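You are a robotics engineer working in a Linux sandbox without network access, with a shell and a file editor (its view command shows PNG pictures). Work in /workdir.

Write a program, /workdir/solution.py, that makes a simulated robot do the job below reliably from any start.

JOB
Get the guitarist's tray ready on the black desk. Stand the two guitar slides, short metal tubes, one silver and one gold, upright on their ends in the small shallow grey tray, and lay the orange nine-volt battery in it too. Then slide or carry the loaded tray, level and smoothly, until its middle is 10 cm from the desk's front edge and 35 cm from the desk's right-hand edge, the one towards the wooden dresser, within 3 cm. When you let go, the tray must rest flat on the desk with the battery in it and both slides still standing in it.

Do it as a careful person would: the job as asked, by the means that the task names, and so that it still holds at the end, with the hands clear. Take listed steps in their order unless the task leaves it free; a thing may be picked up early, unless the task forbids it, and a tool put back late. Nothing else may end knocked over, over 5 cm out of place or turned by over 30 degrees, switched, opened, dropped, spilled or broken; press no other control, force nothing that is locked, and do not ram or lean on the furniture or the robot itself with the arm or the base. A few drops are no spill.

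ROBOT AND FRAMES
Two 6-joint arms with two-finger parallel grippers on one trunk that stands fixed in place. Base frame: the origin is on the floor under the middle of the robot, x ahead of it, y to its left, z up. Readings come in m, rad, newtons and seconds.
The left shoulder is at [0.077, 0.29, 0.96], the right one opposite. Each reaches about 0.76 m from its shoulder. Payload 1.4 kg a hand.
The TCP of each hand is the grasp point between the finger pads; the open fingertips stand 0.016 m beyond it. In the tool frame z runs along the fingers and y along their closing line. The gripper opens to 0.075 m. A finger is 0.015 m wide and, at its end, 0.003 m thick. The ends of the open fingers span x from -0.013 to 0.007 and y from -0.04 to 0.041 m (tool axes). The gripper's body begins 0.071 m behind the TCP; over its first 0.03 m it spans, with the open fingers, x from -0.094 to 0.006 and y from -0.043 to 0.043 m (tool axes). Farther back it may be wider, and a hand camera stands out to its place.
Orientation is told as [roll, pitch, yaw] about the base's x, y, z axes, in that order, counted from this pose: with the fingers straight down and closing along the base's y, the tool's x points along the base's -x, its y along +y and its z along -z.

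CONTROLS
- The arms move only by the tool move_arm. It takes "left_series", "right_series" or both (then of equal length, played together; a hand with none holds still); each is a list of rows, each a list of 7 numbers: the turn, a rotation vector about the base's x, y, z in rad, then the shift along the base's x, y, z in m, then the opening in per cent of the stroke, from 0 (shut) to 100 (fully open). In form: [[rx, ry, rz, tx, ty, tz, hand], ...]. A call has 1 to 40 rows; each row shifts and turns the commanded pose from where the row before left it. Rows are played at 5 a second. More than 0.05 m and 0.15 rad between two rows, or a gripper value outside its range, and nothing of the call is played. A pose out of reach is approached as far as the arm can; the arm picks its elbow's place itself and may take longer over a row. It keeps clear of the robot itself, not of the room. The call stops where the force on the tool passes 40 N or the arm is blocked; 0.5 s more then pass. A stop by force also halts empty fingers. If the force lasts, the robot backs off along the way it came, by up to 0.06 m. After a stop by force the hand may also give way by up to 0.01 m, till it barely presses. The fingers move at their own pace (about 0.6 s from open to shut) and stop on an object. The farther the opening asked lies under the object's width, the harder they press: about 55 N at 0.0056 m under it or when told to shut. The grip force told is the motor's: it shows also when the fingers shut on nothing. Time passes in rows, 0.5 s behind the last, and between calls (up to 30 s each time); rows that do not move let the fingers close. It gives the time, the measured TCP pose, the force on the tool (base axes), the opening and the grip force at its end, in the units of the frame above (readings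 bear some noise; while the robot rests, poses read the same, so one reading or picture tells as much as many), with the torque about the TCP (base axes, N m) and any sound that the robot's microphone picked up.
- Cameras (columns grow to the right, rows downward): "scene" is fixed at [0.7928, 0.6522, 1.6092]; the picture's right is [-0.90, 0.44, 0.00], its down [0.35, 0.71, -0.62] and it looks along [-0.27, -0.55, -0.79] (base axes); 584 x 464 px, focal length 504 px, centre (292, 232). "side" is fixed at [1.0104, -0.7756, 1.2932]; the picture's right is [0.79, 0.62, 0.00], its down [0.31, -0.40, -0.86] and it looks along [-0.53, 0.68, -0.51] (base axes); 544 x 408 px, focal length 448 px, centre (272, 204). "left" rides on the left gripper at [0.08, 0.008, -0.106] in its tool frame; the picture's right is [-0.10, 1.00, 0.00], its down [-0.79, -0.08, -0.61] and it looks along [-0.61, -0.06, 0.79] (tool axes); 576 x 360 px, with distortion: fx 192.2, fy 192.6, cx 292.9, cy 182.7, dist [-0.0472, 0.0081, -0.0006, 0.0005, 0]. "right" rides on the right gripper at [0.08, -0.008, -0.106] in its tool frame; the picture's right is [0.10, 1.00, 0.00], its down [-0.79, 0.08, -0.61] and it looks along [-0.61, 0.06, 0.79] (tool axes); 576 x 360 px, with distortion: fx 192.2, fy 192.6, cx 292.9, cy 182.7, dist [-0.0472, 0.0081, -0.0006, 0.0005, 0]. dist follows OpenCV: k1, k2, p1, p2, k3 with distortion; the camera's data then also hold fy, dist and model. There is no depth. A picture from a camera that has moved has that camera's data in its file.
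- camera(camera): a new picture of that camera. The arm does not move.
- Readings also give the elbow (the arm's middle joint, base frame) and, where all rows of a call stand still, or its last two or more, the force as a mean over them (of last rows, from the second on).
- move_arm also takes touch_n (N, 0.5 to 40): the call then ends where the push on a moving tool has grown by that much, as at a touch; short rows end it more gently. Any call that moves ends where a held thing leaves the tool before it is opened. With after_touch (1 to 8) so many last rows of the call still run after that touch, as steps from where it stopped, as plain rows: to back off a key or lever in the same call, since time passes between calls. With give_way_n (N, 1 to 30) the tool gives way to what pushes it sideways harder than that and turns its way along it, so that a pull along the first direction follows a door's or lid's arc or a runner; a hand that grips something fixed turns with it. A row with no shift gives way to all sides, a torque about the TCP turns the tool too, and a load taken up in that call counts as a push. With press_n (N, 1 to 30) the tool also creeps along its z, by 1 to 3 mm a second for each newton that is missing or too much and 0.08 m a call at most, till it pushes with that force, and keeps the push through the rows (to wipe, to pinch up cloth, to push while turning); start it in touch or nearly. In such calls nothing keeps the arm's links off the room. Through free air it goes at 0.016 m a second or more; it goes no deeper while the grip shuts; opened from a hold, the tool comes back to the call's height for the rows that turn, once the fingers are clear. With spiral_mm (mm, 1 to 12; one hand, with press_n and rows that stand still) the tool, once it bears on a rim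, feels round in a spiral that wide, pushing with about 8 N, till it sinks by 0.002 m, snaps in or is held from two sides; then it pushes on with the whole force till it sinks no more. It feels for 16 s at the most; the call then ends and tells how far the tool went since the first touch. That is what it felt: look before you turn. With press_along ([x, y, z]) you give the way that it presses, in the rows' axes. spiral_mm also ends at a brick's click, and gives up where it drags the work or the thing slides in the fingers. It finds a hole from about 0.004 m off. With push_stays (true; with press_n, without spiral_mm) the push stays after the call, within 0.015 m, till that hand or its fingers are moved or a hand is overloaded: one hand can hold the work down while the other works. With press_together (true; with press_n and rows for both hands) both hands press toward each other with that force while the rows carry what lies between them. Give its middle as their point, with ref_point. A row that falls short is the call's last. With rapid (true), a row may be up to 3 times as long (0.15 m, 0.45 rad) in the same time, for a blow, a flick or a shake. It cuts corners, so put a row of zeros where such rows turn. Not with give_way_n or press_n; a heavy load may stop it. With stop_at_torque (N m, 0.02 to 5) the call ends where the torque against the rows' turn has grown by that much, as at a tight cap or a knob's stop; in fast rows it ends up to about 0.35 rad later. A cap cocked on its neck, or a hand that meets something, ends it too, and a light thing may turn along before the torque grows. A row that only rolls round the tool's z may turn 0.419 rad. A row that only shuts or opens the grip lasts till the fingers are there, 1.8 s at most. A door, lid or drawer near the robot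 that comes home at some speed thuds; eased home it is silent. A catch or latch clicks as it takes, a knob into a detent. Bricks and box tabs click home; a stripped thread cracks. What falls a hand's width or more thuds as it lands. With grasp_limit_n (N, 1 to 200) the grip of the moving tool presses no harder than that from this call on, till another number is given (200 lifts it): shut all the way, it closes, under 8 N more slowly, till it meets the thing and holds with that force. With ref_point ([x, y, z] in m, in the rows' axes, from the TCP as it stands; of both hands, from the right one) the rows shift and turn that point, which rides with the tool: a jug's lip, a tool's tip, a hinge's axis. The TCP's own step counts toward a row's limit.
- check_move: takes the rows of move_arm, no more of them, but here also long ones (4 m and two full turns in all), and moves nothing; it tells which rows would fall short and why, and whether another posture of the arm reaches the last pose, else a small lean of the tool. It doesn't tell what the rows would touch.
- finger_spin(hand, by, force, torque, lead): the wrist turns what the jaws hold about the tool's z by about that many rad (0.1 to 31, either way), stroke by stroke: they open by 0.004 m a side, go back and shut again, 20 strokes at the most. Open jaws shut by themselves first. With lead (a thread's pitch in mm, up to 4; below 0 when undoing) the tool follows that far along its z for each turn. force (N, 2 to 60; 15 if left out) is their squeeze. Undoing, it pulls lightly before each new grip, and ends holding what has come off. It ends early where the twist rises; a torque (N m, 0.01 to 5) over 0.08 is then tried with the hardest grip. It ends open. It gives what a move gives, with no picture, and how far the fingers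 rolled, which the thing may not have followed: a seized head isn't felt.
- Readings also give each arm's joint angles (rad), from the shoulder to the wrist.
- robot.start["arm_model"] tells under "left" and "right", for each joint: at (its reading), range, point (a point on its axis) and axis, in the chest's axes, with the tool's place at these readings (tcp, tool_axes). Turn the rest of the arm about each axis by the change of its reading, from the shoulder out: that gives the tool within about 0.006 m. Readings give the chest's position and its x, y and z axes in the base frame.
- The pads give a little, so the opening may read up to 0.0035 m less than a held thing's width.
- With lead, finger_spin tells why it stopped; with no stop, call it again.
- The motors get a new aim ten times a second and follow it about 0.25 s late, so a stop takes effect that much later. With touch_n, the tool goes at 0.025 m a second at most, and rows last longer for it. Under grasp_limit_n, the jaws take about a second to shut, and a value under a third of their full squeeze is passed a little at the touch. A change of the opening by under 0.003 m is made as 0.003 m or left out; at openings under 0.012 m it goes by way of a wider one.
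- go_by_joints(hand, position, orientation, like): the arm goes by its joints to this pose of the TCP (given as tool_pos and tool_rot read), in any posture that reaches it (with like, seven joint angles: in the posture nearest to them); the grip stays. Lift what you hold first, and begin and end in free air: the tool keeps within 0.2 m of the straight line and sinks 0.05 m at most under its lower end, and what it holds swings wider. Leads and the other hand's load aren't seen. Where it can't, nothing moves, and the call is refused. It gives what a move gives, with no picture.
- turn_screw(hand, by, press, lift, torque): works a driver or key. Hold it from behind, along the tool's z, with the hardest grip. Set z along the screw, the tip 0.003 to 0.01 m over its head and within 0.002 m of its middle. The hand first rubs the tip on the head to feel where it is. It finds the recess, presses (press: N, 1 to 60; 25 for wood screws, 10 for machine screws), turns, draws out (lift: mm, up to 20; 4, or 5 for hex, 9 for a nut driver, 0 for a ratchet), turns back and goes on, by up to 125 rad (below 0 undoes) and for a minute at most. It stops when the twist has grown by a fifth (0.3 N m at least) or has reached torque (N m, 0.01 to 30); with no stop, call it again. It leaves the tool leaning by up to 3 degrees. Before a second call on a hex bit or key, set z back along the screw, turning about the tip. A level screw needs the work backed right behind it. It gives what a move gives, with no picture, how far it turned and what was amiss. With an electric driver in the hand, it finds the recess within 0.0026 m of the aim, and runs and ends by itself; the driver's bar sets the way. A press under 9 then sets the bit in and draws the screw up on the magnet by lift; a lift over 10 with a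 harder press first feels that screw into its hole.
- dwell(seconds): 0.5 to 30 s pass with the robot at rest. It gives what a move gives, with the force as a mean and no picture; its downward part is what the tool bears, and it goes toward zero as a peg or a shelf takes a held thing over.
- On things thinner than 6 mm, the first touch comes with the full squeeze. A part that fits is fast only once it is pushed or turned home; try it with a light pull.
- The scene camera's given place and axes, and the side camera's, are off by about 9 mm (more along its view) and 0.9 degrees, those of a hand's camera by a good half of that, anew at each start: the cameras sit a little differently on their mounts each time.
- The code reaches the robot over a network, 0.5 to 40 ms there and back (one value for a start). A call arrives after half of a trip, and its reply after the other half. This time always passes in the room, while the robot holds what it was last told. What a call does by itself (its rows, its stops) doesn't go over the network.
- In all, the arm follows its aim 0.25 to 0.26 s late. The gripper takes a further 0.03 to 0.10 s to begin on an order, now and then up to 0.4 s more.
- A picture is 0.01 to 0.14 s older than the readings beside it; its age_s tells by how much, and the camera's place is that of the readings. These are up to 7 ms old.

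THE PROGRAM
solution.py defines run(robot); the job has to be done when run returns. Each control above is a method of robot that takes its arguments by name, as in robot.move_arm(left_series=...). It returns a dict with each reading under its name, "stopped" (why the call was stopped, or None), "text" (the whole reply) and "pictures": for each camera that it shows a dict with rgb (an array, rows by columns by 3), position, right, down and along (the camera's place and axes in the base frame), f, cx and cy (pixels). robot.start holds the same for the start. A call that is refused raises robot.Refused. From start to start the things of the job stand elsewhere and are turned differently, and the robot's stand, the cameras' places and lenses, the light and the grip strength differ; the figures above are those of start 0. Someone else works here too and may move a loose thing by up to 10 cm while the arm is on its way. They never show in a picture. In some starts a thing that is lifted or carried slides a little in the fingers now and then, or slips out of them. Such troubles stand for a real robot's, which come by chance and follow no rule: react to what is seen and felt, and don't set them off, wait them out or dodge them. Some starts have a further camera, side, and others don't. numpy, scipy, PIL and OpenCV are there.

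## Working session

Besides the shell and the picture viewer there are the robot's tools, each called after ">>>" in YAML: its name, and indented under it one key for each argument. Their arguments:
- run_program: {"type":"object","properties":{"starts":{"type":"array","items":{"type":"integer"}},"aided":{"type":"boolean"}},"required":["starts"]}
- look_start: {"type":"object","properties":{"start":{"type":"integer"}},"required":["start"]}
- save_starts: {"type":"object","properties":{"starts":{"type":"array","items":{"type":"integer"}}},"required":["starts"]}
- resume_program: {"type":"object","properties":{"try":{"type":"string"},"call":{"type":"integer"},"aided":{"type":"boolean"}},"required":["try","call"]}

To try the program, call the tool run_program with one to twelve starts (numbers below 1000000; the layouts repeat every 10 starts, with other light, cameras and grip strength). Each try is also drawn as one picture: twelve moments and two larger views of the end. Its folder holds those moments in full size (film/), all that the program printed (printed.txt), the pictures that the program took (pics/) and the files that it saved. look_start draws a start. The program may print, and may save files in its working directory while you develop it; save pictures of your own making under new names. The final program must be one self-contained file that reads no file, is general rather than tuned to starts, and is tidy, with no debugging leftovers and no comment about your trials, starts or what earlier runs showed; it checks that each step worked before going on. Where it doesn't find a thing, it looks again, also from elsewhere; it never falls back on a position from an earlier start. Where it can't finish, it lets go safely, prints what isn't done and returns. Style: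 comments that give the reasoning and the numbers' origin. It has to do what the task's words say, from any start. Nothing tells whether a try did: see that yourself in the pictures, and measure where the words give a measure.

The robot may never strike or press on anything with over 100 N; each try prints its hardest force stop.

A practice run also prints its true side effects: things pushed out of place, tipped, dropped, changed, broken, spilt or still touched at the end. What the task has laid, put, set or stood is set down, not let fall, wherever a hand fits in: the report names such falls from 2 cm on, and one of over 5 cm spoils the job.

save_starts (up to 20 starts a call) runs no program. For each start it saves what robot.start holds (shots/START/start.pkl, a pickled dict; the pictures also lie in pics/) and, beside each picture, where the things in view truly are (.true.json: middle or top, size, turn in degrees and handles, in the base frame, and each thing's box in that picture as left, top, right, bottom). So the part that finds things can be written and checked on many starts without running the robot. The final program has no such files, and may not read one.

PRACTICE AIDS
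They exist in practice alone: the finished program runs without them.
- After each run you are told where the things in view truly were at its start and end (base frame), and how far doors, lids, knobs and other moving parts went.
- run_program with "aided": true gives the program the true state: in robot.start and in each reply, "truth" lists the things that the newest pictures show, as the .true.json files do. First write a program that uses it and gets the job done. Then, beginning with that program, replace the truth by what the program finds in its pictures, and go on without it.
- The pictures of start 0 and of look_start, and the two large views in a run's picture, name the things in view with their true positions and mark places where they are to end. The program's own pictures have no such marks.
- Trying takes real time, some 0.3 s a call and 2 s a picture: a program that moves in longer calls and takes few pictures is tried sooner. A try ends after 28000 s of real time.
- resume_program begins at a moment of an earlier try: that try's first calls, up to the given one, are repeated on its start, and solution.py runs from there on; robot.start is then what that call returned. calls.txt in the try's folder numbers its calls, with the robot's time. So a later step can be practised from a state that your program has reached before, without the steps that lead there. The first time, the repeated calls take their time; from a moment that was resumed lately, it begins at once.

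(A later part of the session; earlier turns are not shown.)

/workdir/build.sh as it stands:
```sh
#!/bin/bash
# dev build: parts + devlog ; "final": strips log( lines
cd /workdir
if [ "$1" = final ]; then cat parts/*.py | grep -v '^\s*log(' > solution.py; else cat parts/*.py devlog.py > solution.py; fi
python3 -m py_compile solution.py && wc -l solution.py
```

```bash
cd /workdir && cat parts/f_plan.py
```

```text
# ---------------------------------------------------------------- planning

GAP = 0.005            # between an open finger and what it lets go of
ENOUGH = 0.008         # clearance beyond this is no better: the eye and the arm err by 2 to 3 mm
CARRY = 0.022          # a load travels this high: over the tray's rim, yet with little way to fall
# The arms reach the desk only with the fingers leaning out. Past 48 degrees the camera gets too low.
LEANS = np.radians(np.arange(8, 49, 5))
TURNS = np.radians(np.arange(-180, 180, 6))
# In the tray's frame: the first slide goes to the back of the right end and the second before
# it, so that no hand has to reach over one and the left half stays free for the battery.
SLIDE_SPOTS = np.array([[-0.039, -0.013], [-0.022, 0.014]])

# A ball of 2 cm radius round the hand camera (tool frame).
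CAMERA = np.array([0.085, 0, -0.112]) + 0.02 * unit(np.argwhere(np.ones((3, 3, 3))) - 1.0)


def gripper_points(width):
    """Points on the fingers, on the underside of the body and on the camera (tool frame)."""
    z = np.array([0.016, 0.010, 0.004, -0.003, -0.010, -0.018, -0.027, -0.036, -0.046, -0.058, -0.071])
    # A finger is a wedge with a straight, thick edge on the camera's side and a thin, slanting one.
    thick = np.interp(-z, [-0.010, 0.005, 0.046], [0.004, 0.006, 0.021])
    far = -0.013 - 0.93 * (0.016 - z)
    finger = np.concatenate([np.c_[0.007 + (far - 0.007) * share, width / 2 + thick * out, z]
                             for share, out in ((0, 0), (0, 1), (0.3, 0.85), (0.65, 0.6), (1, 0.5))])
    body = [(0.009, y, z) for y in np.linspace(-0.052, 0.052, 8) for z in (-0.055, -0.075, -0.1)]
    return np.concatenate([finger, finger * [1, -1, 1], body, CAMERA])


def above(tool):
    """The pose straight over a grip, with the fingertips clear of a standing slide's top."""
    return shifted(tool, 0.042 * UP)


def hover(tool):
    """The pose from which the hand travels: higher still, and drawn back to stay in reach."""
    back = unit(tool[..., :3, 0] * [1, 1, 0])
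    return shifted(tool, 0.1 * UP + 0.045 * back)


class Planner:
    """Rates poses of the hand by their clearance (m), less a little for awkward postures."""

    def __init__(self, desk, tray, things):
        self.desk, self.tray, self.things = desk, tray, things

    def clearance(self, tools, width, obstacles):
        points = apply(tools, gripper_points(width))
        camera = apply(np.linalg.inv(self.desk), points[:, -len(CAMERA):])
        gaps = [np.maximum(camera[..., 2], -camera[..., 0])] + [o.distance(points) for o in obstacles]
        return np.min([gap.min(1) for gap in gaps], 0)

    def rate(self, arm, tools, width, obstacles, limit=ENOUGH):
        """limit is a clearance that the pose cannot exceed anyway. Out of reach rates -1."""
        reach = np.min([arm.reach(t) for t in (tools, above(tools), hover(tools))], 0)
        limit = np.broadcast_to(limit, len(tools))
        # Within 12 mm of full stretch the elbow swings wildly for small moves.
        good = (reach > 0.012) & (limit > 0)
        score = np.full(len(tools), -1.0)
        if good.any():
            wrist = arm.solve(tools[good])[0][:, 4] - np.pi / 2
            score[good] = (np.minimum(self.clearance(tools[good], width, obstacles), limit[good])
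                           - 0.1 * np.maximum(0.03 - reach[good], 0) - 0.003 * wrist ** 2)
        return score

    def others(self, thing):
        return [other for other in self.things if other is not thing]

    def pick(self, arm, thing, hold, width):
        """The best way to take the thing with this hold: (score, tool pose)."""
        tools = thing.level() @ pose(rotation=turn_z(thing.twins)) @ hold
        score = self.rate(arm, tools, width + 2 * GAP, self.others(thing))
        return score.max(), tools[score.argmax()]

    def put(self, arm, thing, hold, width):
        """The best place in the tray for a thing held so: (score, its pose in the tray's frame).

        The left end keeps room for a finger, as the tray is taken there.
        """
        tray = self.tray
        x, y = np.meshgrid(np.arange(-0.042, 0.043, 0.003), np.arange(-0.018, 0.019, 0.003))
        spots = np.c_[x.ravel(), y.ravel(), np.full(x.size, tray.floor - tray.half[2] + thing.half[2])]
        turns = self.usable_turns(arm, tray.level(), hold)
        goals = pose(spots[:, None], turn_z(turns)).reshape(-1, 4, 4)
        foot = apply(goals, thing.foot)
        inside = tray.half[:2] - tray.wall
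        gaps = [inside[0] + foot[..., 0], inside[0] - 0.007 - foot[..., 0], inside[1] - abs(foot[..., 1])]
        gaps += [other.distance(apply(tray.level(), foot + 0.005 * UP))
                 for other in self.others(thing) if other is not tray]
        limit = np.min([gap.min(1) for gap in gaps], 0).clip(None, ENOUGH)
        score = self.rate(arm, tray.level() @ goals @ hold, width + 2 * GAP, self.others(thing),
                          np.where(limit > 0.6 * limit.max(), limit, 0))
        if isinstance(thing, Slide):
            taken = sum(isinstance(other, Slide) and tray.covers(other.place) for other in self.others(thing))
            score -= 0.15 * np.linalg.norm(goals[:, :2, 3] - SLIDE_SPOTS[taken], axis=1)
        return score.max(), goals[score.argmax()]

    def usable_turns(self, arm, ground, hold):
        """The turns of a held thing at which the fingers point roughly away from the shoulder."""
        away = np.arctan2(*(ground[:2, 3] - arm.points[0, :2])[::-1])
        pointing = heading(ground @ hold) + np.pi + TURNS
        return TURNS[abs(wrap(pointing - away)) < np.radians(50)]

    def park(self, arm, thing, hold, width, near):
        """A free place on the desk, as close to `near` as may be: (score, the thing's pose there)."""
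        x, y = np.meshgrid(np.arange(0.05, 0.131, 0.02), np.arange(-0.4, 0.401, 0.02))
        along = apply(np.linalg.inv(self.desk), thing.place[None])[0, 1]
        spots = np.c_[x.ravel(), y.ravel() + along, np.full(x.size, thing.half[2])]
        goals = self.desk @ pose(spots[:, None], turn_z(TURNS[::2])).reshape(-1, 4, 4)
        foot = apply(goals, thing.foot + 0.005 * UP)
        limit = np.min([other.distance(foot).min(1) for other in self.others(thing)], 0) - 0.025
        limit[self.tray.covers(goals[:, :3, 3])] = 0
        score = self.rate(arm, goals @ hold, width + 2 * GAP, self.others(thing), limit.clip(None, ENOUGH))
        score -= 0.03 * np.linalg.norm(goals[:, :2, 3] - near[:2], axis=1)
        return score.max(), goals[score.argmax()]

    def straight_down(self, arm):
        """The load's pose on the desk or the tray's floor right under it; None if there is no room."""
        thing, others = arm.load, self.others(arm.load)
        goal = thing.level(arm.ground + self.tray.rests_at(thing, thing.place))
        gaps = [other.distance(apply(goal, thing.foot + 0.005 * UP)).min() for other in others]
        fingers = self.clearance((goal @ arm.hold)[None], arm.held_width + 2 * GAP, others)[0]
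        return goal if min(gaps) > 0.004 and fingers > 0 else None

    def transfer(self, arms, thing):
        """The arm, hold and width with which to fetch the thing, and the arm to pass it on to.

        A thing keeps upright only if the hand leans alike where it is taken and where it is put.
        """
        options = [(arm, hold, width, lean) for arm in arms for lean in LEANS for hold, width in thing.holds(lean)]
        # Less lean gives a better view and more room under the hand.
        picks, puts = (np.array([step(arm, thing, hold, width)[0] - 0.004 * lean
                                 for arm, hold, width, lean in options]) for step in (self.pick, self.put))
        direct = np.minimum(picks, puts)
        putter = options[puts.argmax()][0]
        log("transfer", thing.name, "direct %.1f pick %.1f put %.1f" % (1e3 * direct.max(), 1e3 * picks.max(), 1e3 * puts.max()), putter.side)
        if direct.max() > min(-0.003 if thing.passed_on else 0.001, puts.max() - 0.003):
            return *options[direct.argmax()][:3], None
        if min(picks.max(), puts.max()) < -0.005:
            raise Trouble(f"there is no room or reach to get the {thing.name} into the tray")
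        parks = [min(pick, self.park(arm, thing, hold, width, putter.points[0])[0]) if pick > -0.005 else -1
                 for pick, (arm, hold, width, _) in zip(picks, options)]
        return *options[np.argmax(parks)][:3], putter

    def route(self, arm, goal):
        """Where the hand stops on its way to bring the load over this goal.

        The way is straight if that is clear, else round or over what stands in it.
        """
        thing, others = arm.load, self.others(arm.load)
        end = shifted(goal @ arm.hold, CARRY * UP)
        start = shifted(arm.tool, max(end[2, 3] - arm.tool[2, 3], 0) * UP)

        def foot_gaps(path, sunk):
            foot = apply(path @ np.linalg.inv(arm.hold), thing.foot) - sunk * UP
            return np.min([other.distance(foot).min(1) for other in others], 0)

        def is_clear(corners):
            path = np.concatenate([line(a, b, 0.03) for a, b in zip(corners, corners[1:])])
            gaps = np.minimum(self.clearance(path, arm.held_width, others), foot_gaps(path, 0))
            return gaps.min() > min(0.005, gaps[0] - 0.001, gaps[-1] - 0.001)

        middle, aside = line(start, end, np.inf)[1], np.cross(UP, unit((end - start)[:3, 3]))
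        level = [[start, end]] + [[start, shifted(middle, side * aside), end] for side in (0.03, -0.03, 0.06, -0.06)]
        over = [shifted(at, (end[2, 3] + 0.037 - at[2, 3]) * UP) for at in (start, end)]
        corners = next(filter(is_clear, level), [start, *over, end])
        # A load that has slid down would ram the tray, so the hand stops to look at it before it
        # comes over anything, and every 3 cm while it is there.
        stops = [start] if apart(start, arm.tool) > 0.003 else []
        for a, b in zip(corners, corners[1:]):
            path, last = line(a, b, 0.02), a
            for at, gap in zip(path, foot_gaps(path, 0.018)):
                if gap < 0.005 and min(apart(at, last), 2 * apart(at, b)) > 0.03:
                    stops.append(last := at)
            stops.append(b)
        return stops

    def pinch(self, arms, shift):
        """How to take the tray by a wall and move it by shift: (arm, hold, share of the way)."""
        tray, options = self.tray, []
        middle = tray.half - tray.wall / 2
        spots = ([(side * middle[0], along, np.pi / 2) for side in (-1, 1) for along in np.linspace(-0.016, 0.016, 5)]
                 + [(along, side * middle[1], 0) for side in (-1, 1) for along in np.linspace(-0.04, 0.04, 5)])
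        # The fingertips end 3 mm over the floor, so they have 7 mm of the wall between them.
        holds, leans = map(np.array, zip(*[
            (shifted(by_fingertips(tray.floor + 0.003 - tray.half[2], yaw + flip, lean), [x, y, 0]), lean)
            for x, y, yaw in spots for flip in (0, np.pi) for lean in LEANS]))
        tools, width = tray.level() @ holds, tray.wall + 2 * GAP
        # The wall between the fingers is GAP away by design, which is not to count against a pose.
        limit = (self.clearance(tools, width, [tray]) + ENOUGH - GAP).clip(None, ENOUGH)
        for arm in arms:
            first = self.rate(arm, tools, width, self.others(tray), limit)
            for share in (1, 0.7, 0.4):
                score = np.minimum(first, self.rate(arm, shifted(tools, share * shift), width, [])) - 0.002 * leans
                options.append((score.max() - 0.01 * (1 - share), arm, holds[score.argmax()], share))
        score, *best = max(options, key=lambda option: option[0])
        log("pinch", [(a.side, s, round(1e3 * float(v), 1)) for v, a, _, s in options])
        if score < -0.008:
            raise Trouble("there is no room or reach to take the tray")
        return best
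```

```bash
cd /workdir && cat parts/g_job.py; cat devlog.py fault.py
```

```text
# ---------------------------------------------------------------- the job

# Where the left hand looks from (x, y, z in m, yaw and lean in degrees); the right one mirrors
# them. They differ in place and in turn, which the calibration needs, and pass well over a desk.
LOOKOUTS = [(0.38, 0.14, 0.95, -15, 12), (0.42, 0.04, 0.94, -30, 30), (0.48, 0.02, 0.89, -20, 38),
            (0.47, 0.10, 0.90, 5, 28), (0.42, 0.16, 0.91, 20, 18), (0.46, 0.24, 0.90, 0, 22),
            (0.44, 0.30, 0.95, -20, 35), (0.43, 0.33, 0.92, 30, 20)]
REST = (0.34, 0.28, 0.97, 0, 12)
GOAL = np.array([0.10, 0.35, 0])       # from the desk's front edge and from its right one
TOLERANCE = 0.03
# An outline has a support of 0.75 to 1.5 on its thing (a silver slide against the grey tray, seen
# from low down, only 0.5), under 0.45 at an empty place, and up to 0.75 where it fits best by chance.
FOUND, THERE, ABSENT = 0.8, 0.72, 0.45
SLOW = 0.04                            # m/s among the things


def lookout(arm, x, y, z, yaw, lean):
    return pose([x, arm.sign * y, z], leaning(arm.sign * np.radians(yaw), np.radians(lean)))


class Job:
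    def __init__(self, robot):
        self.arms = [Arm(robot, "left"), Arm(robot, "right")]
        self.tray, self.slides, self.battery = Tray(), [Slide(), Slide()], Battery()
        self.things = [self.tray, *self.slides, self.battery]
        self.desk = self.plan = None
        self.busy = self.arms[1]

    # ------------------------------------------------------------ seeing

    def survey(self, aside):
        """Calibrate both hands, then find the desk and the things. aside shifts the lookouts."""
        views = []
        for arm in self.arms:
            self.use(arm)
            for place in LOOKOUTS:
                arm.go(shifted(lookout(arm, *place), aside))
                views.append(arm.look())
            calibrate(arm, views[-len(LOOKOUTS):])
        # The tray's rim is sharpest in the edge map that lies at its true height.
        guess, _ = max((candidates(self.tray, views, ground, 1, 1)[0] for ground in np.arange(0.7, 0.81, 0.01)),
                       key=lambda found: found[1])
        height = fit(self.tray, views, guess, [], (0.005, 0.005, 0.005))[0][2, 3] - self.tray.half[2]
        self.desk, sharpness = desk_corner(views[len(LOOKOUTS):], height, guess[:3, 3] - 0.03)
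        log("desk", self.desk[:3, 3].round(3), np.degrees(heading(self.desk)).round(1), "%.2f" % sharpness)
        for arm in self.arms:
            arm.ground = height
        if sharpness < 0.4 or not self.find(self.tray, views):
            raise Trouble("the tray and the desk's corner are not both to be seen")
        for thing in self.things[1:]:
            self.find(thing, views)
        self.plan = Planner(self.desk, self.tray, self.things)

    def known(self, but):
        return [thing for thing in self.things if thing is not but and not thing.lost]

    def contents(self):
        return [thing for thing in self.known(self.tray)
                if self.tray.covers(thing.place) and thing is not self.busy.load]

    def note(self, thing, at):
        """Take this as the thing's pose; what is in the tray goes with the tray."""
        if thing is self.tray:
            at = at @ pose(rotation=turn_z(np.pi * (at[:3, 0] @ thing.pose[:3, 0] < 0)))
            for inside in self.contents():
                inside.pose = at @ np.linalg.inv(thing.pose) @ inside.pose
        thing.pose, thing.lost, thing.seen = at, False, True

    def find(self, thing, views, to_beat=0.0):
        """Search the desk's free front part in these views for the thing."""
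        ground = views[0].arm.ground
        points = np.dstack([GRID, np.full(GRID.shape[:2], ground + 0.01)])
        x, y, _ = np.moveaxis(apply(np.linalg.inv(self.desk), points), -1, 0)
        allowed = (x > 0) & (x < 0.2) & (y > 0)
        others = [other for other in self.known(thing) if thing is not self.tray or other not in self.contents()]
        for other in others:
            if self.tray not in (thing, other):
                allowed &= other.distance(points) > 0.009
        # What is in the tray hides part of its outline, and nothing else has a shape like it.
        best, least_share = (THERE, 0.55) if thing is self.tray else (FOUND, 0.7)
        best, found = max(best, to_beat), None
        for guess, _ in candidates(thing, views, ground, allowed, 5):
            guess[2, 3] = ground + self.tray.rests_at(thing, guess[:3, 3])
            # From under 15 degrees a thing shows little more than upright edges, as does all behind it.
            clear = [view for view in views if view.steepness(guess[:3, 3] + thing.half * UP) > 15
                     and in_sight(thing, guess, view, others)[1].mean() > least_share]
            for view in sorted(clear, key=lambda view: apart(view.camera, guess))[:2]:
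                at, support, share = fit(thing, [view], guess, others)
                if support > best and share > least_share:
                    best, found = support, at
        if found is not None:
            self.note(thing, found)
        log("find", thing, found is not None, "%.2f" % best, len(views))
        return found is not None

    def follow(self, thing, view):
        """Bring the thing's place up to date, if the view shows enough of it."""
        arm, rest = view.arm, self.tray.rests_at(thing, thing.place)
        guess = thing.level(arm.ground + rest)
        # Against the grey tray the silver slide stands out only by its top ring.
        if thing in self.contents() and view.steepness(thing.place + thing.half * UP) < 25:
            return
        share = in_sight(thing, guess, view, self.known(thing))[1].mean() * (apart(guess, view.camera) < 0.3)
        support = 0
        if share > 0.35:
            # Only a large or nearly whole outline tells by its size how far off it is.
            sized = share > 0.7 or thing is self.tray
            at, support, _ = fit(thing, [view], guess, self.known(thing), (0.004, 0.004, 0.002 if sized else 0.0003))
            if support > THERE:
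                self.note(thing, at)
                arm.ground += 0.4 * sized * (at[2, 3] - rest - arm.ground)
            log("see", thing, "%.2f %.2f" % (support, share))
        if support <= THERE and (thing.lost or share > 0.5):
            if not self.find(thing, [view], support + 0.15) and support < ABSENT:
                thing.lost, thing.seen = True, False

    def follow_load(self, view):
        """Measure how the thing sits in the fingers: where it was, or lower, down to the desk."""
        arm, thing = view.arm, view.arm.load
        guess, others = view.tool @ np.linalg.inv(arm.hold), self.known(thing)
        fits = [fit(thing, [view], guess, others, (0.0015, 0.001, 0.0015), (0, 0, 0.01))]
        for slid in np.arange(0.006, min(guess[2, 3] - thing.half[2] - arm.ground + 0.006, 0.031), 0.006):
            # It may then hang a little askew, but will right itself when it is let go.
            fits.append(fit(thing, [view], shifted(guess, -slid * UP), others,
                            (0.002, 0.001, 0.003), (4 * slid, 0, 0.01)))
        at, support, share = max(fits, key=lambda found: found[1] + 0.08 * (found is fits[0]))
        log("held", "%.2f %.2f" % (support, share), (1e3 * (at - guess)[:3, 3]).round(1), "%.2f" % fits[0][1])
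        thing.pose = pose(at[:3, 3], guess[:3, :3]) if support > ABSENT and share > 0.25 else guess
        arm.hold = np.linalg.inv(thing.pose) @ view.tool
        log("see", thing)

    def look(self, arm):
        """Take a picture and bring up to date all that it shows well."""
        view = arm.look()
        if arm.load:
            self.follow_load(view)
        for thing in self.things:
            if thing is not arm.load and not (self.tray.lost and thing in self.contents()):
                self.follow(thing, view)

    def watch(self, arm, target):
        """Look in the course of a step, and break it off if it no longer fits what is seen."""
        if arm.load and not arm.holds_load():
            raise Trouble(f"the {arm.load.name} has slipped from the fingers")
        poses, hold = [thing.pose for thing in self.things], arm.hold
        self.look(arm)
        if target and target.lost:
            raise Changed(f"the {target.name} is no longer where it was")
        if arm.load and apart(hold, arm.hold) > 0.005:
            # Held by its very top it would soon fall, so where there is room it is set down and taken anew.
            by_top = arm.hold[2, 3] > arm.load.half[2] - 0.005
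            kind = Trouble if by_top and self.plan.straight_down(arm) is not None else Changed
            raise kind(f"the {arm.load.name} has slid in the fingers")
        for thing, before in zip(self.things, poses):
            if thing is not arm.load and apart(thing.pose, before) > 0.018:
                raise Changed(f"the {thing.name} has moved")

    def seek(self):
        """Look from one lookout after the other, the nearest first, till every thing has been seen."""
        for thing in self.things:
            arms = sorted(self.arms, key=lambda arm: np.linalg.norm(arm.points[0] - thing.place))
            for arm in arms:
                for at in sorted((lookout(arm, *place) for place in LOOKOUTS), key=lambda at: apart(at, thing.pose)):
                    if not thing.seen:
                        self.use(arm)
                        arm.go(at)
                        self.look(arm)
            if not thing.seen:
                raise Trouble(f"the {thing.name} is not to be seen")

    # ------------------------------------------------------------ handling

    def use(self, arm):
        """Only one hand is over the desk at a time."""
        if self.busy not in (None, arm):
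            self.busy.go(lookout(self.busy, *REST))
        self.busy = arm

    def close_in(self, arm, target, aim):
        """Look and correct till the hand is at aim(), a pose that follows the target as it is seen."""
        for looks in range(6):
            arm.go(aim(), SLOW, 0.002)
            self.watch(arm, target)
            log("close_in", "%.1f" % (1e3 * apart(aim(), arm.tool)))
            if apart(aim(), arm.tool) < 0.0025 + 0.0005 * looks:
                return
        raise Changed("the hand does not settle")

    def grip(self, arm, thing, hold, width, force):
        """Come down on the thing by stages, looking at each, and shut the fingers on it."""
        def aim():
            return thing.level() @ hold

        self.use(arm)
        room = self.plan.clearance(aim()[None], width + 4 * GAP, self.plan.others(thing))[0]
        arm.opening = min(width + GAP * (4 if room > ENOUGH and thing is not self.tray else 2), STROKE)
        arm.go(hover(aim()))
        self.close_in(arm, thing, lambda: above(aim()))
        self.close_in(arm, thing, aim)
        arm.set_opening(0, grasp_limit_n=force)
        log("grip", thing, "width %.1f" % (1e3 * arm.width))
        if not max(width - 0.0045, 0.001) < arm.width < width + 0.003:
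            raise Trouble(f"the fingers did not get the {thing.name}")
        arm.load, arm.hold, arm.held_width = thing, hold, width

    def let_go(self, arm):
        """Open a little, so as not to push the neighbours, leave straight upwards and look."""
        if arm.opening == 0 and arm.width > 0.001:
            arm.set_opening(arm.width + 0.001 + 2 * GAP)
        if arm.load:
            self.note(arm.load, arm.tool @ np.linalg.inv(arm.hold))
            for thing in (arm.load, self.tray, *self.contents()):
                thing.seen = False
        arm.load, low = None, arm.tool
        if self.plan and low[2, 3] < arm.ground + 0.1:
            arm.go(above(low), SLOW)
            arm.go(hover(low))
            arm.set_opening(STROKE)       # for a free view
            self.look(arm)

    def transfer(self, thing):
        """Bring a thing into the tray, or to where the other hand can do that."""
        arm, hold, width, next_arm = self.plan.transfer(self.arms, thing)
        tool = self.plan.pick(arm, thing, hold, width)[1]
        if isinstance(thing, Slide):
            thing.pose = tool @ np.linalg.inv(hold)
        self.grip(arm, thing, np.linalg.inv(thing.level()) @ tool, width, 30)
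        came_from, thing.placed = thing.place, False
        if next_arm:
            self.put_on_desk(arm, next_arm.points[0])
            thing.passed_on = True
        elif self.put_in_tray(arm):
            thing.placed = True
        else:       # with the tray out of sight, only the place that the thing came from is known to be free
            self.put_on_desk(arm, came_from if self.tray.lost else thing.place)
        self.let_go(arm)

    def put_in_tray(self, arm):
        """Set the load down in the tray; False if this hand cannot, as it holds it."""
        for _ in range(6):
            if self.tray.lost:
                self.look(arm)      # it may have been on the move in the last picture
            score, spot = self.plan.put(arm, arm.load, arm.hold, arm.held_width)
            log("put", "%.1f" % (1e3 * score), (1e3 * spot[:2, 3]).round())
            if self.tray.lost or score < -0.004:
                break
            try:
                self.carry(arm, self.tray.level() @ spot, self.tray)
                self.close_in(arm, self.tray, lambda: shifted(self.tray.level() @ spot @ arm.hold, 0.018 * UP))
                if self.lower(arm, self.tray.level() @ spot):
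                    return True
                arm.go(shifted(arm.tool, 0.012 * UP), SLOW)
                self.watch(arm, self.tray)
            except Changed as change:
                print(change)
        return False

    def put_on_desk(self, arm, near):
        for _ in range(4):
            score, goal = self.plan.park(arm, arm.load, arm.hold, arm.held_width, near)
            if score < -0.03:
                break
            goal[2, 3] = arm.ground + arm.load.half[2]
            try:
                self.carry(arm, goal, None)
                return self.lower(arm, goal)
            except Changed as change:
                print(change)
        raise Trouble(f"the {arm.load.name} finds no place on the desk")

    def carry(self, arm, goal, target):
        """Take the load to just over this pose of it."""
        for stop in self.plan.route(arm, goal):
            arm.go(stop, SLOW, 0.004)
            self.watch(arm, target)

    def lower(self, arm, goal):
        """Set the load down at this pose of it; False if something holds it up."""
        tool = goal @ arm.hold
        left = arm.go(shifted(tool, 0.003 * UP), 0.02, 0.002, 3)
        log("lower", (1e3 * left).round(1))
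        if left[2] < -0.005:       # on the tray's rim it would be 7 mm short
            return False
        # The soft arm presses with about 0.5 N for each millimetre that it is sent too far.
        arm.go(shifted(tool, -0.002 * UP), 0.01, 0.001, 2)
        log("lowered", (1e3 * (tool - arm.tool)[:3, 3]).round(1))
        return True

    def to_go(self):
        return (apply(self.desk, GOAL[None])[0] - self.tray.place) * [1, 1, 0]

    def move_tray(self):
        """Take the tray by a wall and slide it over the desk, in one slow, even move."""
        arm, hold, share = self.plan.pinch(self.arms, self.to_go())
        self.grip(arm, self.tray, hold, self.tray.wall, 15)
        arm.hold = np.linalg.inv(self.tray.pose) @ arm.tool
        arm.go(shifted(arm.tool, share * self.to_go()), 0.03, 0.004, 2)
        log("dragged", "width %.1f" % (1e3 * arm.width))
        self.let_go(arm)

    def free_hand(self):
        """Put down what a step that was broken off has left in the hand, and lift the hand."""
        arm = self.busy
        if arm.holds_load() and arm.load is not self.tray:
            self.look(arm)
            goal = self.plan.straight_down(arm)
            if goal is None or not self.lower(arm, goal):
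                self.put_on_desk(arm, arm.load.place)
        self.let_go(arm)

    def free_hand_here(self):
        """The last resort: set the load down on whatever lies straight under it."""
        arm = self.busy
        if arm.holds_load():
            self.lower(arm, arm.load.level(arm.ground + arm.load.half[2]))
        self.let_go(arm)

    # ------------------------------------------------------------ the whole

    def is_in(self, thing):
        return not thing.lost and self.tray.covers(apply(thing.pose, 0.9 * thing.foot)).all()

    def undone(self):
        """What is still to go into the tray, in order: the nearer slide first, so that its way is free."""
        slides = sorted(self.slides, key=lambda slide: apart(slide.pose, self.tray.pose))
        if self.is_in(self.battery):
            return [slide for slide in slides if not self.is_in(slide)]
        # A slide that was set down just anywhere in the tray would take the battery's room.
        return [slide for slide in slides if not (slide.placed and self.is_in(slide))] + [self.battery]

    def step(self, setbacks):
        """Do the next thing that is to be done; False if there is none."""
        self.free_hand()
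        if not self.plan:
            self.survey(np.array([-0.01, -0.01, 0.01]) * setbacks)
        self.seek()
        if self.undone():
            self.transfer(self.undone()[0])
        elif np.linalg.norm(self.to_go()) > TOLERANCE / 3:       # the rest is for the eye's error
            self.move_tray()
        else:
            return False
        return True

    def report(self):
        if not self.plan:
            return "Not done: nothing is in the tray, and the tray has not been moved."
        missing = [f"a {thing.name} is not seen in the tray" for thing in self.things[1:] if not self.is_in(thing)]
        off = np.linalg.norm(self.to_go())
        if self.tray.lost or off > TOLERANCE:
            missing.append("the tray is not at its place")
        if missing:
            return f"Not done: {'; '.join(missing)}."
        return f"Done: the loaded tray stands {100 * off:.1f} cm from its place."


def run(robot):
    job, troubles = Job(robot), []
    log(job)
    for _ in range(25):        # the job takes four steps if nothing goes wrong
        try:
            if not job.step(len(troubles)):
                break
        except (Trouble, robot.Refused) as trouble:
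            print(trouble)
            troubles.append(str(trouble))
            if troubles.count(str(trouble)) > 3:
                break
    for free_hand in (job.free_hand, job.free_hand_here):
        try:
            free_hand()
            job.use(None)
            break
        except (Trouble, robot.Refused) as trouble:
            print(trouble)
    print(job.report())


# ---- development wrapper (not part of the final program) ----
import pickle as _pickle, time as _time
_S = {'truth': [], 'clock': 0, 'n': 0, 'out': [], 'looks': []}
_K = {'slide': 'guitar slide', 'tray': 'cell tray', 'battery': 'nine volt battery'}
def _show(a):
    if isinstance(a, Thing):
        if a.pose is None: return a.name + ':none'
        s = '%s%s(%.0f %.0f %.0f|%.0f)' % (a.name, '?' * a.lost, *(1e3 * a.place), np.degrees(heading(a.pose)))
        T = [t for t in _S['truth'] or [] if t['name'] == _K[a.name]]
        if T:
            t = min(T, key=lambda t: np.linalg.norm(t['centre'] - a.place))
            s += ' err(%.0f %.0f %.0f) tilt %s' % (*(1e3 * (a.place - t['centre'])), t.get('tilt'))
        return s
    return str(a)
def log(*a):
    if len(a) == 1 and isinstance(a[0], Job): _S['job'] = a[0]; return
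    _S['out'].append(' '.join(['[%d %.0fs]' % (_S['n'], _S['clock']), *map(_show, a)]))
def print(*a):
    import builtins; builtins.print(*a); log('PRINT', *a)
_look = Job.look
def _look2(self, arm):
    try: return _look(self, arm)
    finally: _S['looks'].append((_S['n'], arm.side, [(t.name, t.pose, t.lost) for t in self.things]))
Job.look = _look2
class _Spy:
    def __init__(s, robot):
        s._r = robot; s.start = robot.start; s.Refused = robot.Refused; s.log = []
    def __getattr__(s, name):
        def call(**k):
            r = getattr(s._r, name)(**k); s.log.append((name, k, r)); _S['n'] += 1
            _S['clock'] = r.get('clock', _S['clock'])
            if r.get('truth'): _S['truth'] = r['truth']
            return r
        return call
_run = run
def run(robot):
    spy = _Spy(robot); t = _time.process_time()
    try:
        _run(spy)
    finally:
        print('cpu', round(_time.process_time() - t, 1))
        _pickle.dump((dict(robot.start), spy.log), open('log.pkl', 'wb'))
        _pickle.dump({a.side: (a.mount, a.offsets) for a in _S['job'].arms}, open('cal.pkl', 'wb'))
        _pickle.dump(_S['looks'], open('looks.pkl', 'wb')); open('dev.txt', 'w').write('\n'.join(_S['out']) + '\n')

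# ---- development only: loosen the grip once where the load crosses the tray's rim ----
_glide = Arm.glide
_F = {'done': False}
def _glide2(self, goal, speed):
    job = _S.get('job')
    if not _F['done'] and self.load is not None and self.load.name == _KIND and self.load is not job.tray \
            and sum(s.placed for s in job.slides) >= _AFTER:
        off = _OFFS[int(abs(self.robot.start['left_tool_pos'][0]) * 1e4) % len(_OFFS)]
        path = line(self.tool, goal, 0.005)
        loc = apply(np.linalg.inv(job.tray.level()), (path @ np.linalg.inv(self.hold))[:, :3, 3])
        out = (abs(loc[:, :2]) - job.tray.half[:2]).max(1)
        hit = np.nonzero(out < off)[0]
        if len(hit):
            _F['done'] = True
            _glide(self, path[hit[0]], speed)
            log('PRINT FAULT at', round(1e3 * out[hit[0]]))
            self.opening = self.width + 0.005
            self.play([self.aim])
            if _KIND == 'battery': _glide(self, path[min(hit[0] + 8, len(path) - 1)], speed)
            self.opening = 0
            self.play([self.aim])
    _glide(self, goal, speed)
Arm.glide = _glide2
```

```bash
cd /workdir && ./build.sh && grep -n "PRINT\|grip\|pinch\|transfer" runs/014_start113/dev.txt | head -60; cat tr.py; python3 tr.py 014_start113 225 252 j
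```

```text
1318 solution.py
8:[34 45s] transfer slide direct 4.9 pick 6.4 put 5.8 right
21:[46 79s] grip slide(554 93 780|-24) err(-1 -1 -5) tilt 1 width 23.6
41:[66 103s] transfer slide direct 4.4 pick 6.9 put 4.4 left
53:[74 115s] grip slide(560 212 781|-12) err(-1 -2 -4) tilt 0 width 24.3
77:[96 141s] transfer battery direct 5.6 pick 7.4 put 5.6 left
88:[113 162s] grip battery(545 282 762|34) err(4 5 -7) tilt 0 width 25.4
95:[118 173s] PRINT FAULT at 5
96:[122 178s] PRINT the battery has slipped from the fingers
102:[126 184s] transfer battery direct -0.6 pick 1.0 put 5.4 left
120:[146 209s] grip battery(549 71 763|0) err(0 -1 -6) tilt 0 width 28.3
138:[171 250s] transfer battery direct 4.6 pick 4.6 put 7.2 left
151:[182 268s] grip battery(508 287 766|-2) err(0 -4 -3) tilt 0 width 47.3
191:[208 304s] pinch [('left', 1, -1000.3), ('left', 0.7, 3.2), ('left', 0.4, 1.5), ('right', 1, 3.3), ('right', 0.7, 0.3), ('right', 0.4, -2.7)]
204:[240 350s] PRINT the hand does not settle
205:[242 353s] PRINT the right hand is held up by something
206:[244 357s] PRINT the right hand is held up by something
207:[246 360s] PRINT the right hand is held up by something
208:[248 364s] PRINT the right hand is held up by something
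209:[250 368s] PRINT the right hand is held up by something
210:[252 371s] PRINT the right hand is held up by something
211:[252 371s] PRINT Not done: the tray is not at its place.
212:[252 371s] PRINT cpu 37.7
# python3 tr.py RUN a b : per-call trace
from tv import *
d=glob.glob(f'runs/{sys.argv[1]}*')[0]; S,log_=pickle.load(open(d+'/log.pkl','rb')); rb=Rb(); rb.start=S
arms={h:Arm(rb,h) for h in('left','right')}
for h,(m,o) in pickle.load(open(d+'/cal.pkl','rb')).items(): arms[h].mount,arms[h].offsets=m,o
cmd={h:arms[h].read for h in arms}
for n,(name,k,r) in enumerate(log_,1):
    if name!='move_arm': continue
    h='left' if 'left_series' in k else 'right'; a=arms[h]; a.take(r)
    for row in k[h+'_series']: cmd[h]=pose(cmd[h][:3,3]+row[3:6],turn(row[:3])@cmd[h][:3,:3])
    if r['stopped']: cmd[h]=a.read
    if int(sys.argv[2])<=n<=int(sys.argv[3]):
        t=a.tool; T=[x for x in r.get('truth') or [] if x['name'] in KIND]; x=min(T,key=lambda x:np.linalg.norm(x['centre']-t[:3,3])) if T else None
        print(n,h[0],len(k[h+'_series']),'tool',(1e3*t[:3,3]).round(),'y%.0f l%.0f'%(np.degrees(wrap(heading(t)+np.pi)),np.degrees(np.arccos(-t[2,2]))),'cmd-read',(1e3*(cmd[h]-a.read)[:3,3]).round(),'reach %.0f'%(1e3*a.reach(t[None])[0]),'F',np.round(r[h+'_force']),x and (x['name'][-5:],(1e3*np.array(x['centre'])).round().tolist(),x['tilt']),*( [np.round(a.joints,2).tolist()] if len(sys.argv)>4 else []))
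226 r 5 tool [481. 123. 806.] y5 l44 cmd-read [ 7. 24. -1.] reach 26 F [ -7. -11.   0.] ('slide', [526.0, 178.0, 789.0], 0) [0.93, 1.12, 0.88, 0.59, 2.18, 0.74]
227 r 6 tool [481. 127. 808.] y4 l44 cmd-read [ 4. 24. -2.] reach 25 F [ 5.  8. -0.] ('slide', [526.0, 178.0, 789.0], 0) [0.93, 1.12, 0.88, 0.59, 2.19, 0.75]
228 r 6 tool [478. 126. 804.] y4 l44 cmd-read [ 5. 27.  3.] reach 27 F [-1. -3.  0.] ('slide', [526.0, 178.0, 789.0], 0) [0.94, 1.12, 0.89, 0.58, 2.2, 0.75]
229 r 6 tool [478. 129. 809.] y4 l45 cmd-read [ 5. 25. -2.] reach 26 F [-3. -6.  1.] ('slide', [526.0, 178.0, 789.0], 0) [0.94, 1.12, 0.88, 0.59, 2.21, 0.76]
231 r 6 tool [484. 136. 819.] y2 l46 cmd-read [ 4. 25. -5.] reach 23 F [ -6. -12.   1.] ('slide', [526.0, 178.0, 789.0], 0) [0.94, 1.12, 0.85, 0.58, 2.21, 0.77]
232 r 5 tool [485. 136. 821.] y1 l46 cmd-read [ 4. 24. -6.] reach 23 F [-4. -8.  1.] ('slide', [526.0, 178.0, 789.0], 0) [0.94, 1.12, 0.85, 0.58, 2.21, 0.77]
233 r 5 tool [482. 133. 816.] y2 l46 cmd-read [ 6. 28. -0.] reach 25 F [-5. -9. -1.] ('slide', [526.0, 178.0, 789.0], 0) [0.94, 1.12, 0.87, 0.58, 2.22, 0.77]
234 r 5 tool [484. 137. 820.] y2 l46 cmd-read [ 4. 25. -6.] reach 23 F [-4. -6. -0.] ('slide', [526.0, 178.0, 789.0], 0) [0.94, 1.12, 0.85, 0.58, 2.21, 0.77]
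236 r 4 tool [479. 132. 811.] y3 l45 cmd-read [ 6. 26.  1.] reach 24 F [-3. -6. -0.] ('slide', [526.0, 178.0, 789.0], 0) [0.94, 1.12, 0.86, 0.59, 2.21, 0.77]
237 r 5 tool [479. 132. 811.] y2 l45 cmd-read [ 6. 25.  0.] reach 25 F [-2. -3. -1.] ('slide', [526.0, 178.0, 789.0], 0) [0.94, 1.12, 0.87, 0.59, 2.21, 0.78]
238 r 5 tool [481. 134. 816.] y2 l46 cmd-read [ 4. 23. -4.] reach 23 F [ -8. -13.   1.] ('slide', [526.0, 178.0, 789.0], 0) [0.94, 1.13, 0.84, 0.6, 2.22, 0.78]
239 r 5 tool [482. 130. 812.] y3 l46 cmd-read [ 5. 23. -1.] reach 24 F [1. 2. 0.] ('slide', [526.0, 178.0, 789.0], 0) [0.94, 1.12, 0.86, 0.59, 2.22, 0.77]
241 r 7 tool [483. 130. 814.] y2 l46 cmd-read [-3. 13. 65.] reach 24 F [ 4.  6. -1.] ('slide', [526.0, 178.0, 789.0], 0) [0.94, 1.12, 0.86, 0.59, 2.22, 0.77]
242 r 7 tool [487. 127. 772.] y3 l45 cmd-read [-4.  2. 18.] reach 28 F [-11. -12.  11.] ('slide', [526.0, 178.0, 789.0], 0) [0.93, 1.18, 0.91, 0.48, 2.21, 0.75]
243 r 7 tool [487. 127. 776.] y3 l45 cmd-read [-2.  6. 54.] reach 28 F [ 2.  4. -1.] ('slide', [526.0, 178.0, 789.0], 0) [0.93, 1.17, 0.91, 0.48, 2.2, 0.75]
244 r 6 tool [487. 128. 769.] y7 l48 cmd-read [  1.  -1. -18.] reach 27 F [-16. -12.  20.] ('slide', [526.0, 178.0, 789.0], 0) [0.94, 1.2, 0.89, 0.46, 2.25, 0.71]
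245 r 7 tool [489. 127. 775.] y5 l45 cmd-read [ 3.  6. 46.] reach 27 F [0. 7. 4.] ('slide', [526.0, 178.0, 789.0], 0) [0.92, 1.18, 0.9, 0.49, 2.19, 0.72]
246 r 6 tool [488. 129. 769.] y10 l47 cmd-read [  1.  -2. -19.] reach 25 F [-15.  -8.  21.] ('slide', [526.0, 178.0, 789.0], 0) [0.94, 1.21, 0.87, 0.48, 2.23, 0.68]
247 r 7 tool [489. 127. 775.] y7 l44 cmd-read [ 3.  5. 47.] reach 25 F [-0.  5.  3.] ('slide', [526.0, 178.0, 789.0], 0) [0.92, 1.19, 0.87, 0.51, 2.18, 0.69]
248 r 6 tool [489. 129. 770.] y12 l46 cmd-read [  1.  -2. -19.] reach 22 F [-16.  -9.  21.] ('slide', [526.0, 178.0, 789.0], 0) [0.93, 1.22, 0.84, 0.51, 2.21, 0.65]
249 r 7 tool [490. 127. 775.] y9 l43 cmd-read [ 3.  5. 47.] reach 21 F [1. 5. 2.] ('slide', [526.0, 178.0, 789.0], 0) [0.91, 1.21, 0.83, 0.54, 2.16, 0.67]
250 r 6 tool [489. 129. 770.] y13 l44 cmd-read [  1.  -2. -19.] reach 19 F [-12.  -6.  20.] ('slide', [526.0, 178.0, 789.0], 0) [0.93, 1.24, 0.79, 0.55, 2.18, 0.63]
251 r 7 tool [491. 128. 776.] y11 l42 cmd-read [ 3.  4. 48.] reach 18 F [-5. -3.  2.] ('slide', [526.0, 178.0, 789.0], 0) [0.91, 1.23, 0.77, 0.59, 2.14, 0.65]
252 r 6 tool [490. 130. 770.] y15 l43 cmd-read [  0.  -2. -19.] reach 13 F [-15.  -9.  21.] ('slide', [526.0, 178.0, 789.0], 0) [0.92, 1.28, 0.7, 0.62, 2.17, 0.6]
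```

```bash
cd /workdir && grep -n "FAULT" runs/014_start123/dev.txt; awk '/FAULT/{f=1} f' runs/014_start123/dev.txt | head -90; ls runs/014_start123 runs/014_start123/film
```

```text
98:[118 174s] PRINT FAULT at -6
[118 174s] PRINT FAULT at -6
[122 179s] PRINT the battery has slipped from the fingers
[126 184s] see tray(556 -6 762|90) err(1 -1 -5) tilt 0 1.03 0.71
[126 184s] see slide(541 -22 785|-36) err(-0 -1 -4) tilt 0 1.17 1.00
[126 184s] see slide(567 -43 785|-36) err(0 -2 -4) tilt 0 1.18 0.64
[126 184s] see battery(550 35 766|-12) err(7 -6 -12) tilt 22 0.86 0.95
[126 184s] pinch [('left', 1, -1000.3), ('left', 0.7, -9.3), ('left', 0.4, -7.1), ('right', 1, 5.8), ('right', 0.7, 2.8), ('right', 0.4, -0.2)]
[130 195s] see tray(562 -8 759|89) err(7 -3 -8) tilt 0 1.00 0.57
[130 195s] close_in 7.4
[132 196s] see tray(562 -8 759|89) err(7 -3 -8) tilt 0 0.97 0.60
[132 196s] close_in 1.6
[134 198s] see tray(560 -7 761|89) err(5 -2 -6) tilt 0 0.74 0.53
[134 198s] close_in 2.5
[135 200s] grip tray(560 -7 761|89) err(5 -1 -6) tilt 0 width 2.1
[136 208s] dragged width 2.1
[141 214s] see tray(557 -234 761|90) err(5 -4 -6) tilt 0 0.72 0.69
[141 214s] find tray(557 -234 761|90) err(5 -4 -6) tilt 0 False 0.87 1
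[141 214s] see battery(551 -193 765|-12) err(11 -9 -13) tilt 22 0.44 0.80
[141 214s] find battery(552 -216 762|18) err(12 -32 -16) tilt 22 True 0.89 1
[143 218s] see slide(538 -247 782|-36) err(0 -1 -7) tilt 0 1.01 0.93
[143 218s] see slide(564 -267 782|-36) err(-1 -1 -7) tilt 0 1.05 0.83
[143 218s] see battery(552 -216 762|18) err(12 -32 -16) tilt 22 0.36 0.81
[143 218s] find battery(552 -216 762|18) err(12 -32 -16) tilt 22 False 0.80 1
[145 220s] find battery?(552 -216 762|18) err(12 -32 -16) tilt 22 False 0.80 1
[147 223s] find battery(547 -193 764|168) err(7 -9 -14) tilt 22 True 0.88 1
[153 233s] see battery(547 -193 764|168) err(7 -9 -14) tilt 22 0.51 0.69
[153 233s] find battery(547 -193 764|168) err(7 -9 -14) tilt 22 False 0.80 1
[174 265s] PRINT the tray is not to be seen
[177 270s] see slide(538 -247 782|-36) err(-0 -1 -7) tilt 0 1.02 0.90
[177 270s] see slide(562 -267 783|-36) err(-3 -1 -6) tilt 0 1.08 0.81
[177 270s] see battery(544 -185 766|169) err(4 -1 -12) tilt 22 0.76 0.81
[179 272s] see battery(544 -185 766|169) err(4 -1 -12) tilt 22 0.69 0.72
[179 272s] find battery(544 -185 766|169) err(4 -1 -12) tilt 22 False 0.84 1
[187 285s] see battery(548 -178 766|179) err(8 6 -12) tilt 22 0.72 0.69
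[208 316s] PRINT the tray is not to be seen
[211 321s] see slide(537 -247 783|-36) err(-1 -1 -6) tilt 0 1.03 0.90
[211 321s] see slide(562 -267 784|-36) err(-3 -1 -5) tilt 0 1.05 0.81
[211 321s] see battery(548 -178 766|179) err(8 6 -12) tilt 22 0.68 0.85
[211 321s] find battery(548 -178 766|179) err(8 6 -12) tilt 22 False 0.83 1
[213 324s] see battery(548 -178 766|179) err(8 6 -12) tilt 22 0.56 0.89
[213 324s] find battery(548 -178 766|179) err(8 6 -12) tilt 22 False 0.80 1
[221 336s] see battery(545 -176 769|179) err(5 8 -9) tilt 22 0.77 0.89
[242 367s] PRINT the tray is not to be seen
[245 372s] see slide(536 -247 784|-36) err(-2 -1 -5) tilt 0 1.03 0.90
[245 372s] see slide(560 -267 785|-36) err(-5 -1 -4) tilt 0 1.08 0.81
[245 372s] see battery(545 -176 769|179) err(5 8 -9) tilt 22 0.70 0.85
[245 372s] find battery(545 -176 769|179) err(5 8 -9) tilt 22 False 0.85 1
[247 375s] see battery(545 -176 769|179) err(5 8 -9) tilt 22 0.52 0.89
[247 375s] find battery(545 -176 769|179) err(5 8 -9) tilt 22 False 0.80 1
[255 388s] see battery(542 -175 770|179) err(2 9 -8) tilt 22 0.75 0.89
[276 419s] PRINT the tray is not to be seen
[277 421s] PRINT Not done: a battery is not seen in the tray.
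[277 421s] PRINT cpu 32.6
runs/014_start123:
cal.pkl
calls.txt
dev.txt
film
film.png
log.pkl
looks.pkl
pics
printed.txt
solution.py

runs/014_start123/film:
00_0s.png
01_27s.png
02_46s.png
03_85s.png
04_106s.png
05_133s.png
06_163s.png
07_208s.png
08_246s.png
09_307s.png
10_361s.png
11_421s.png
```

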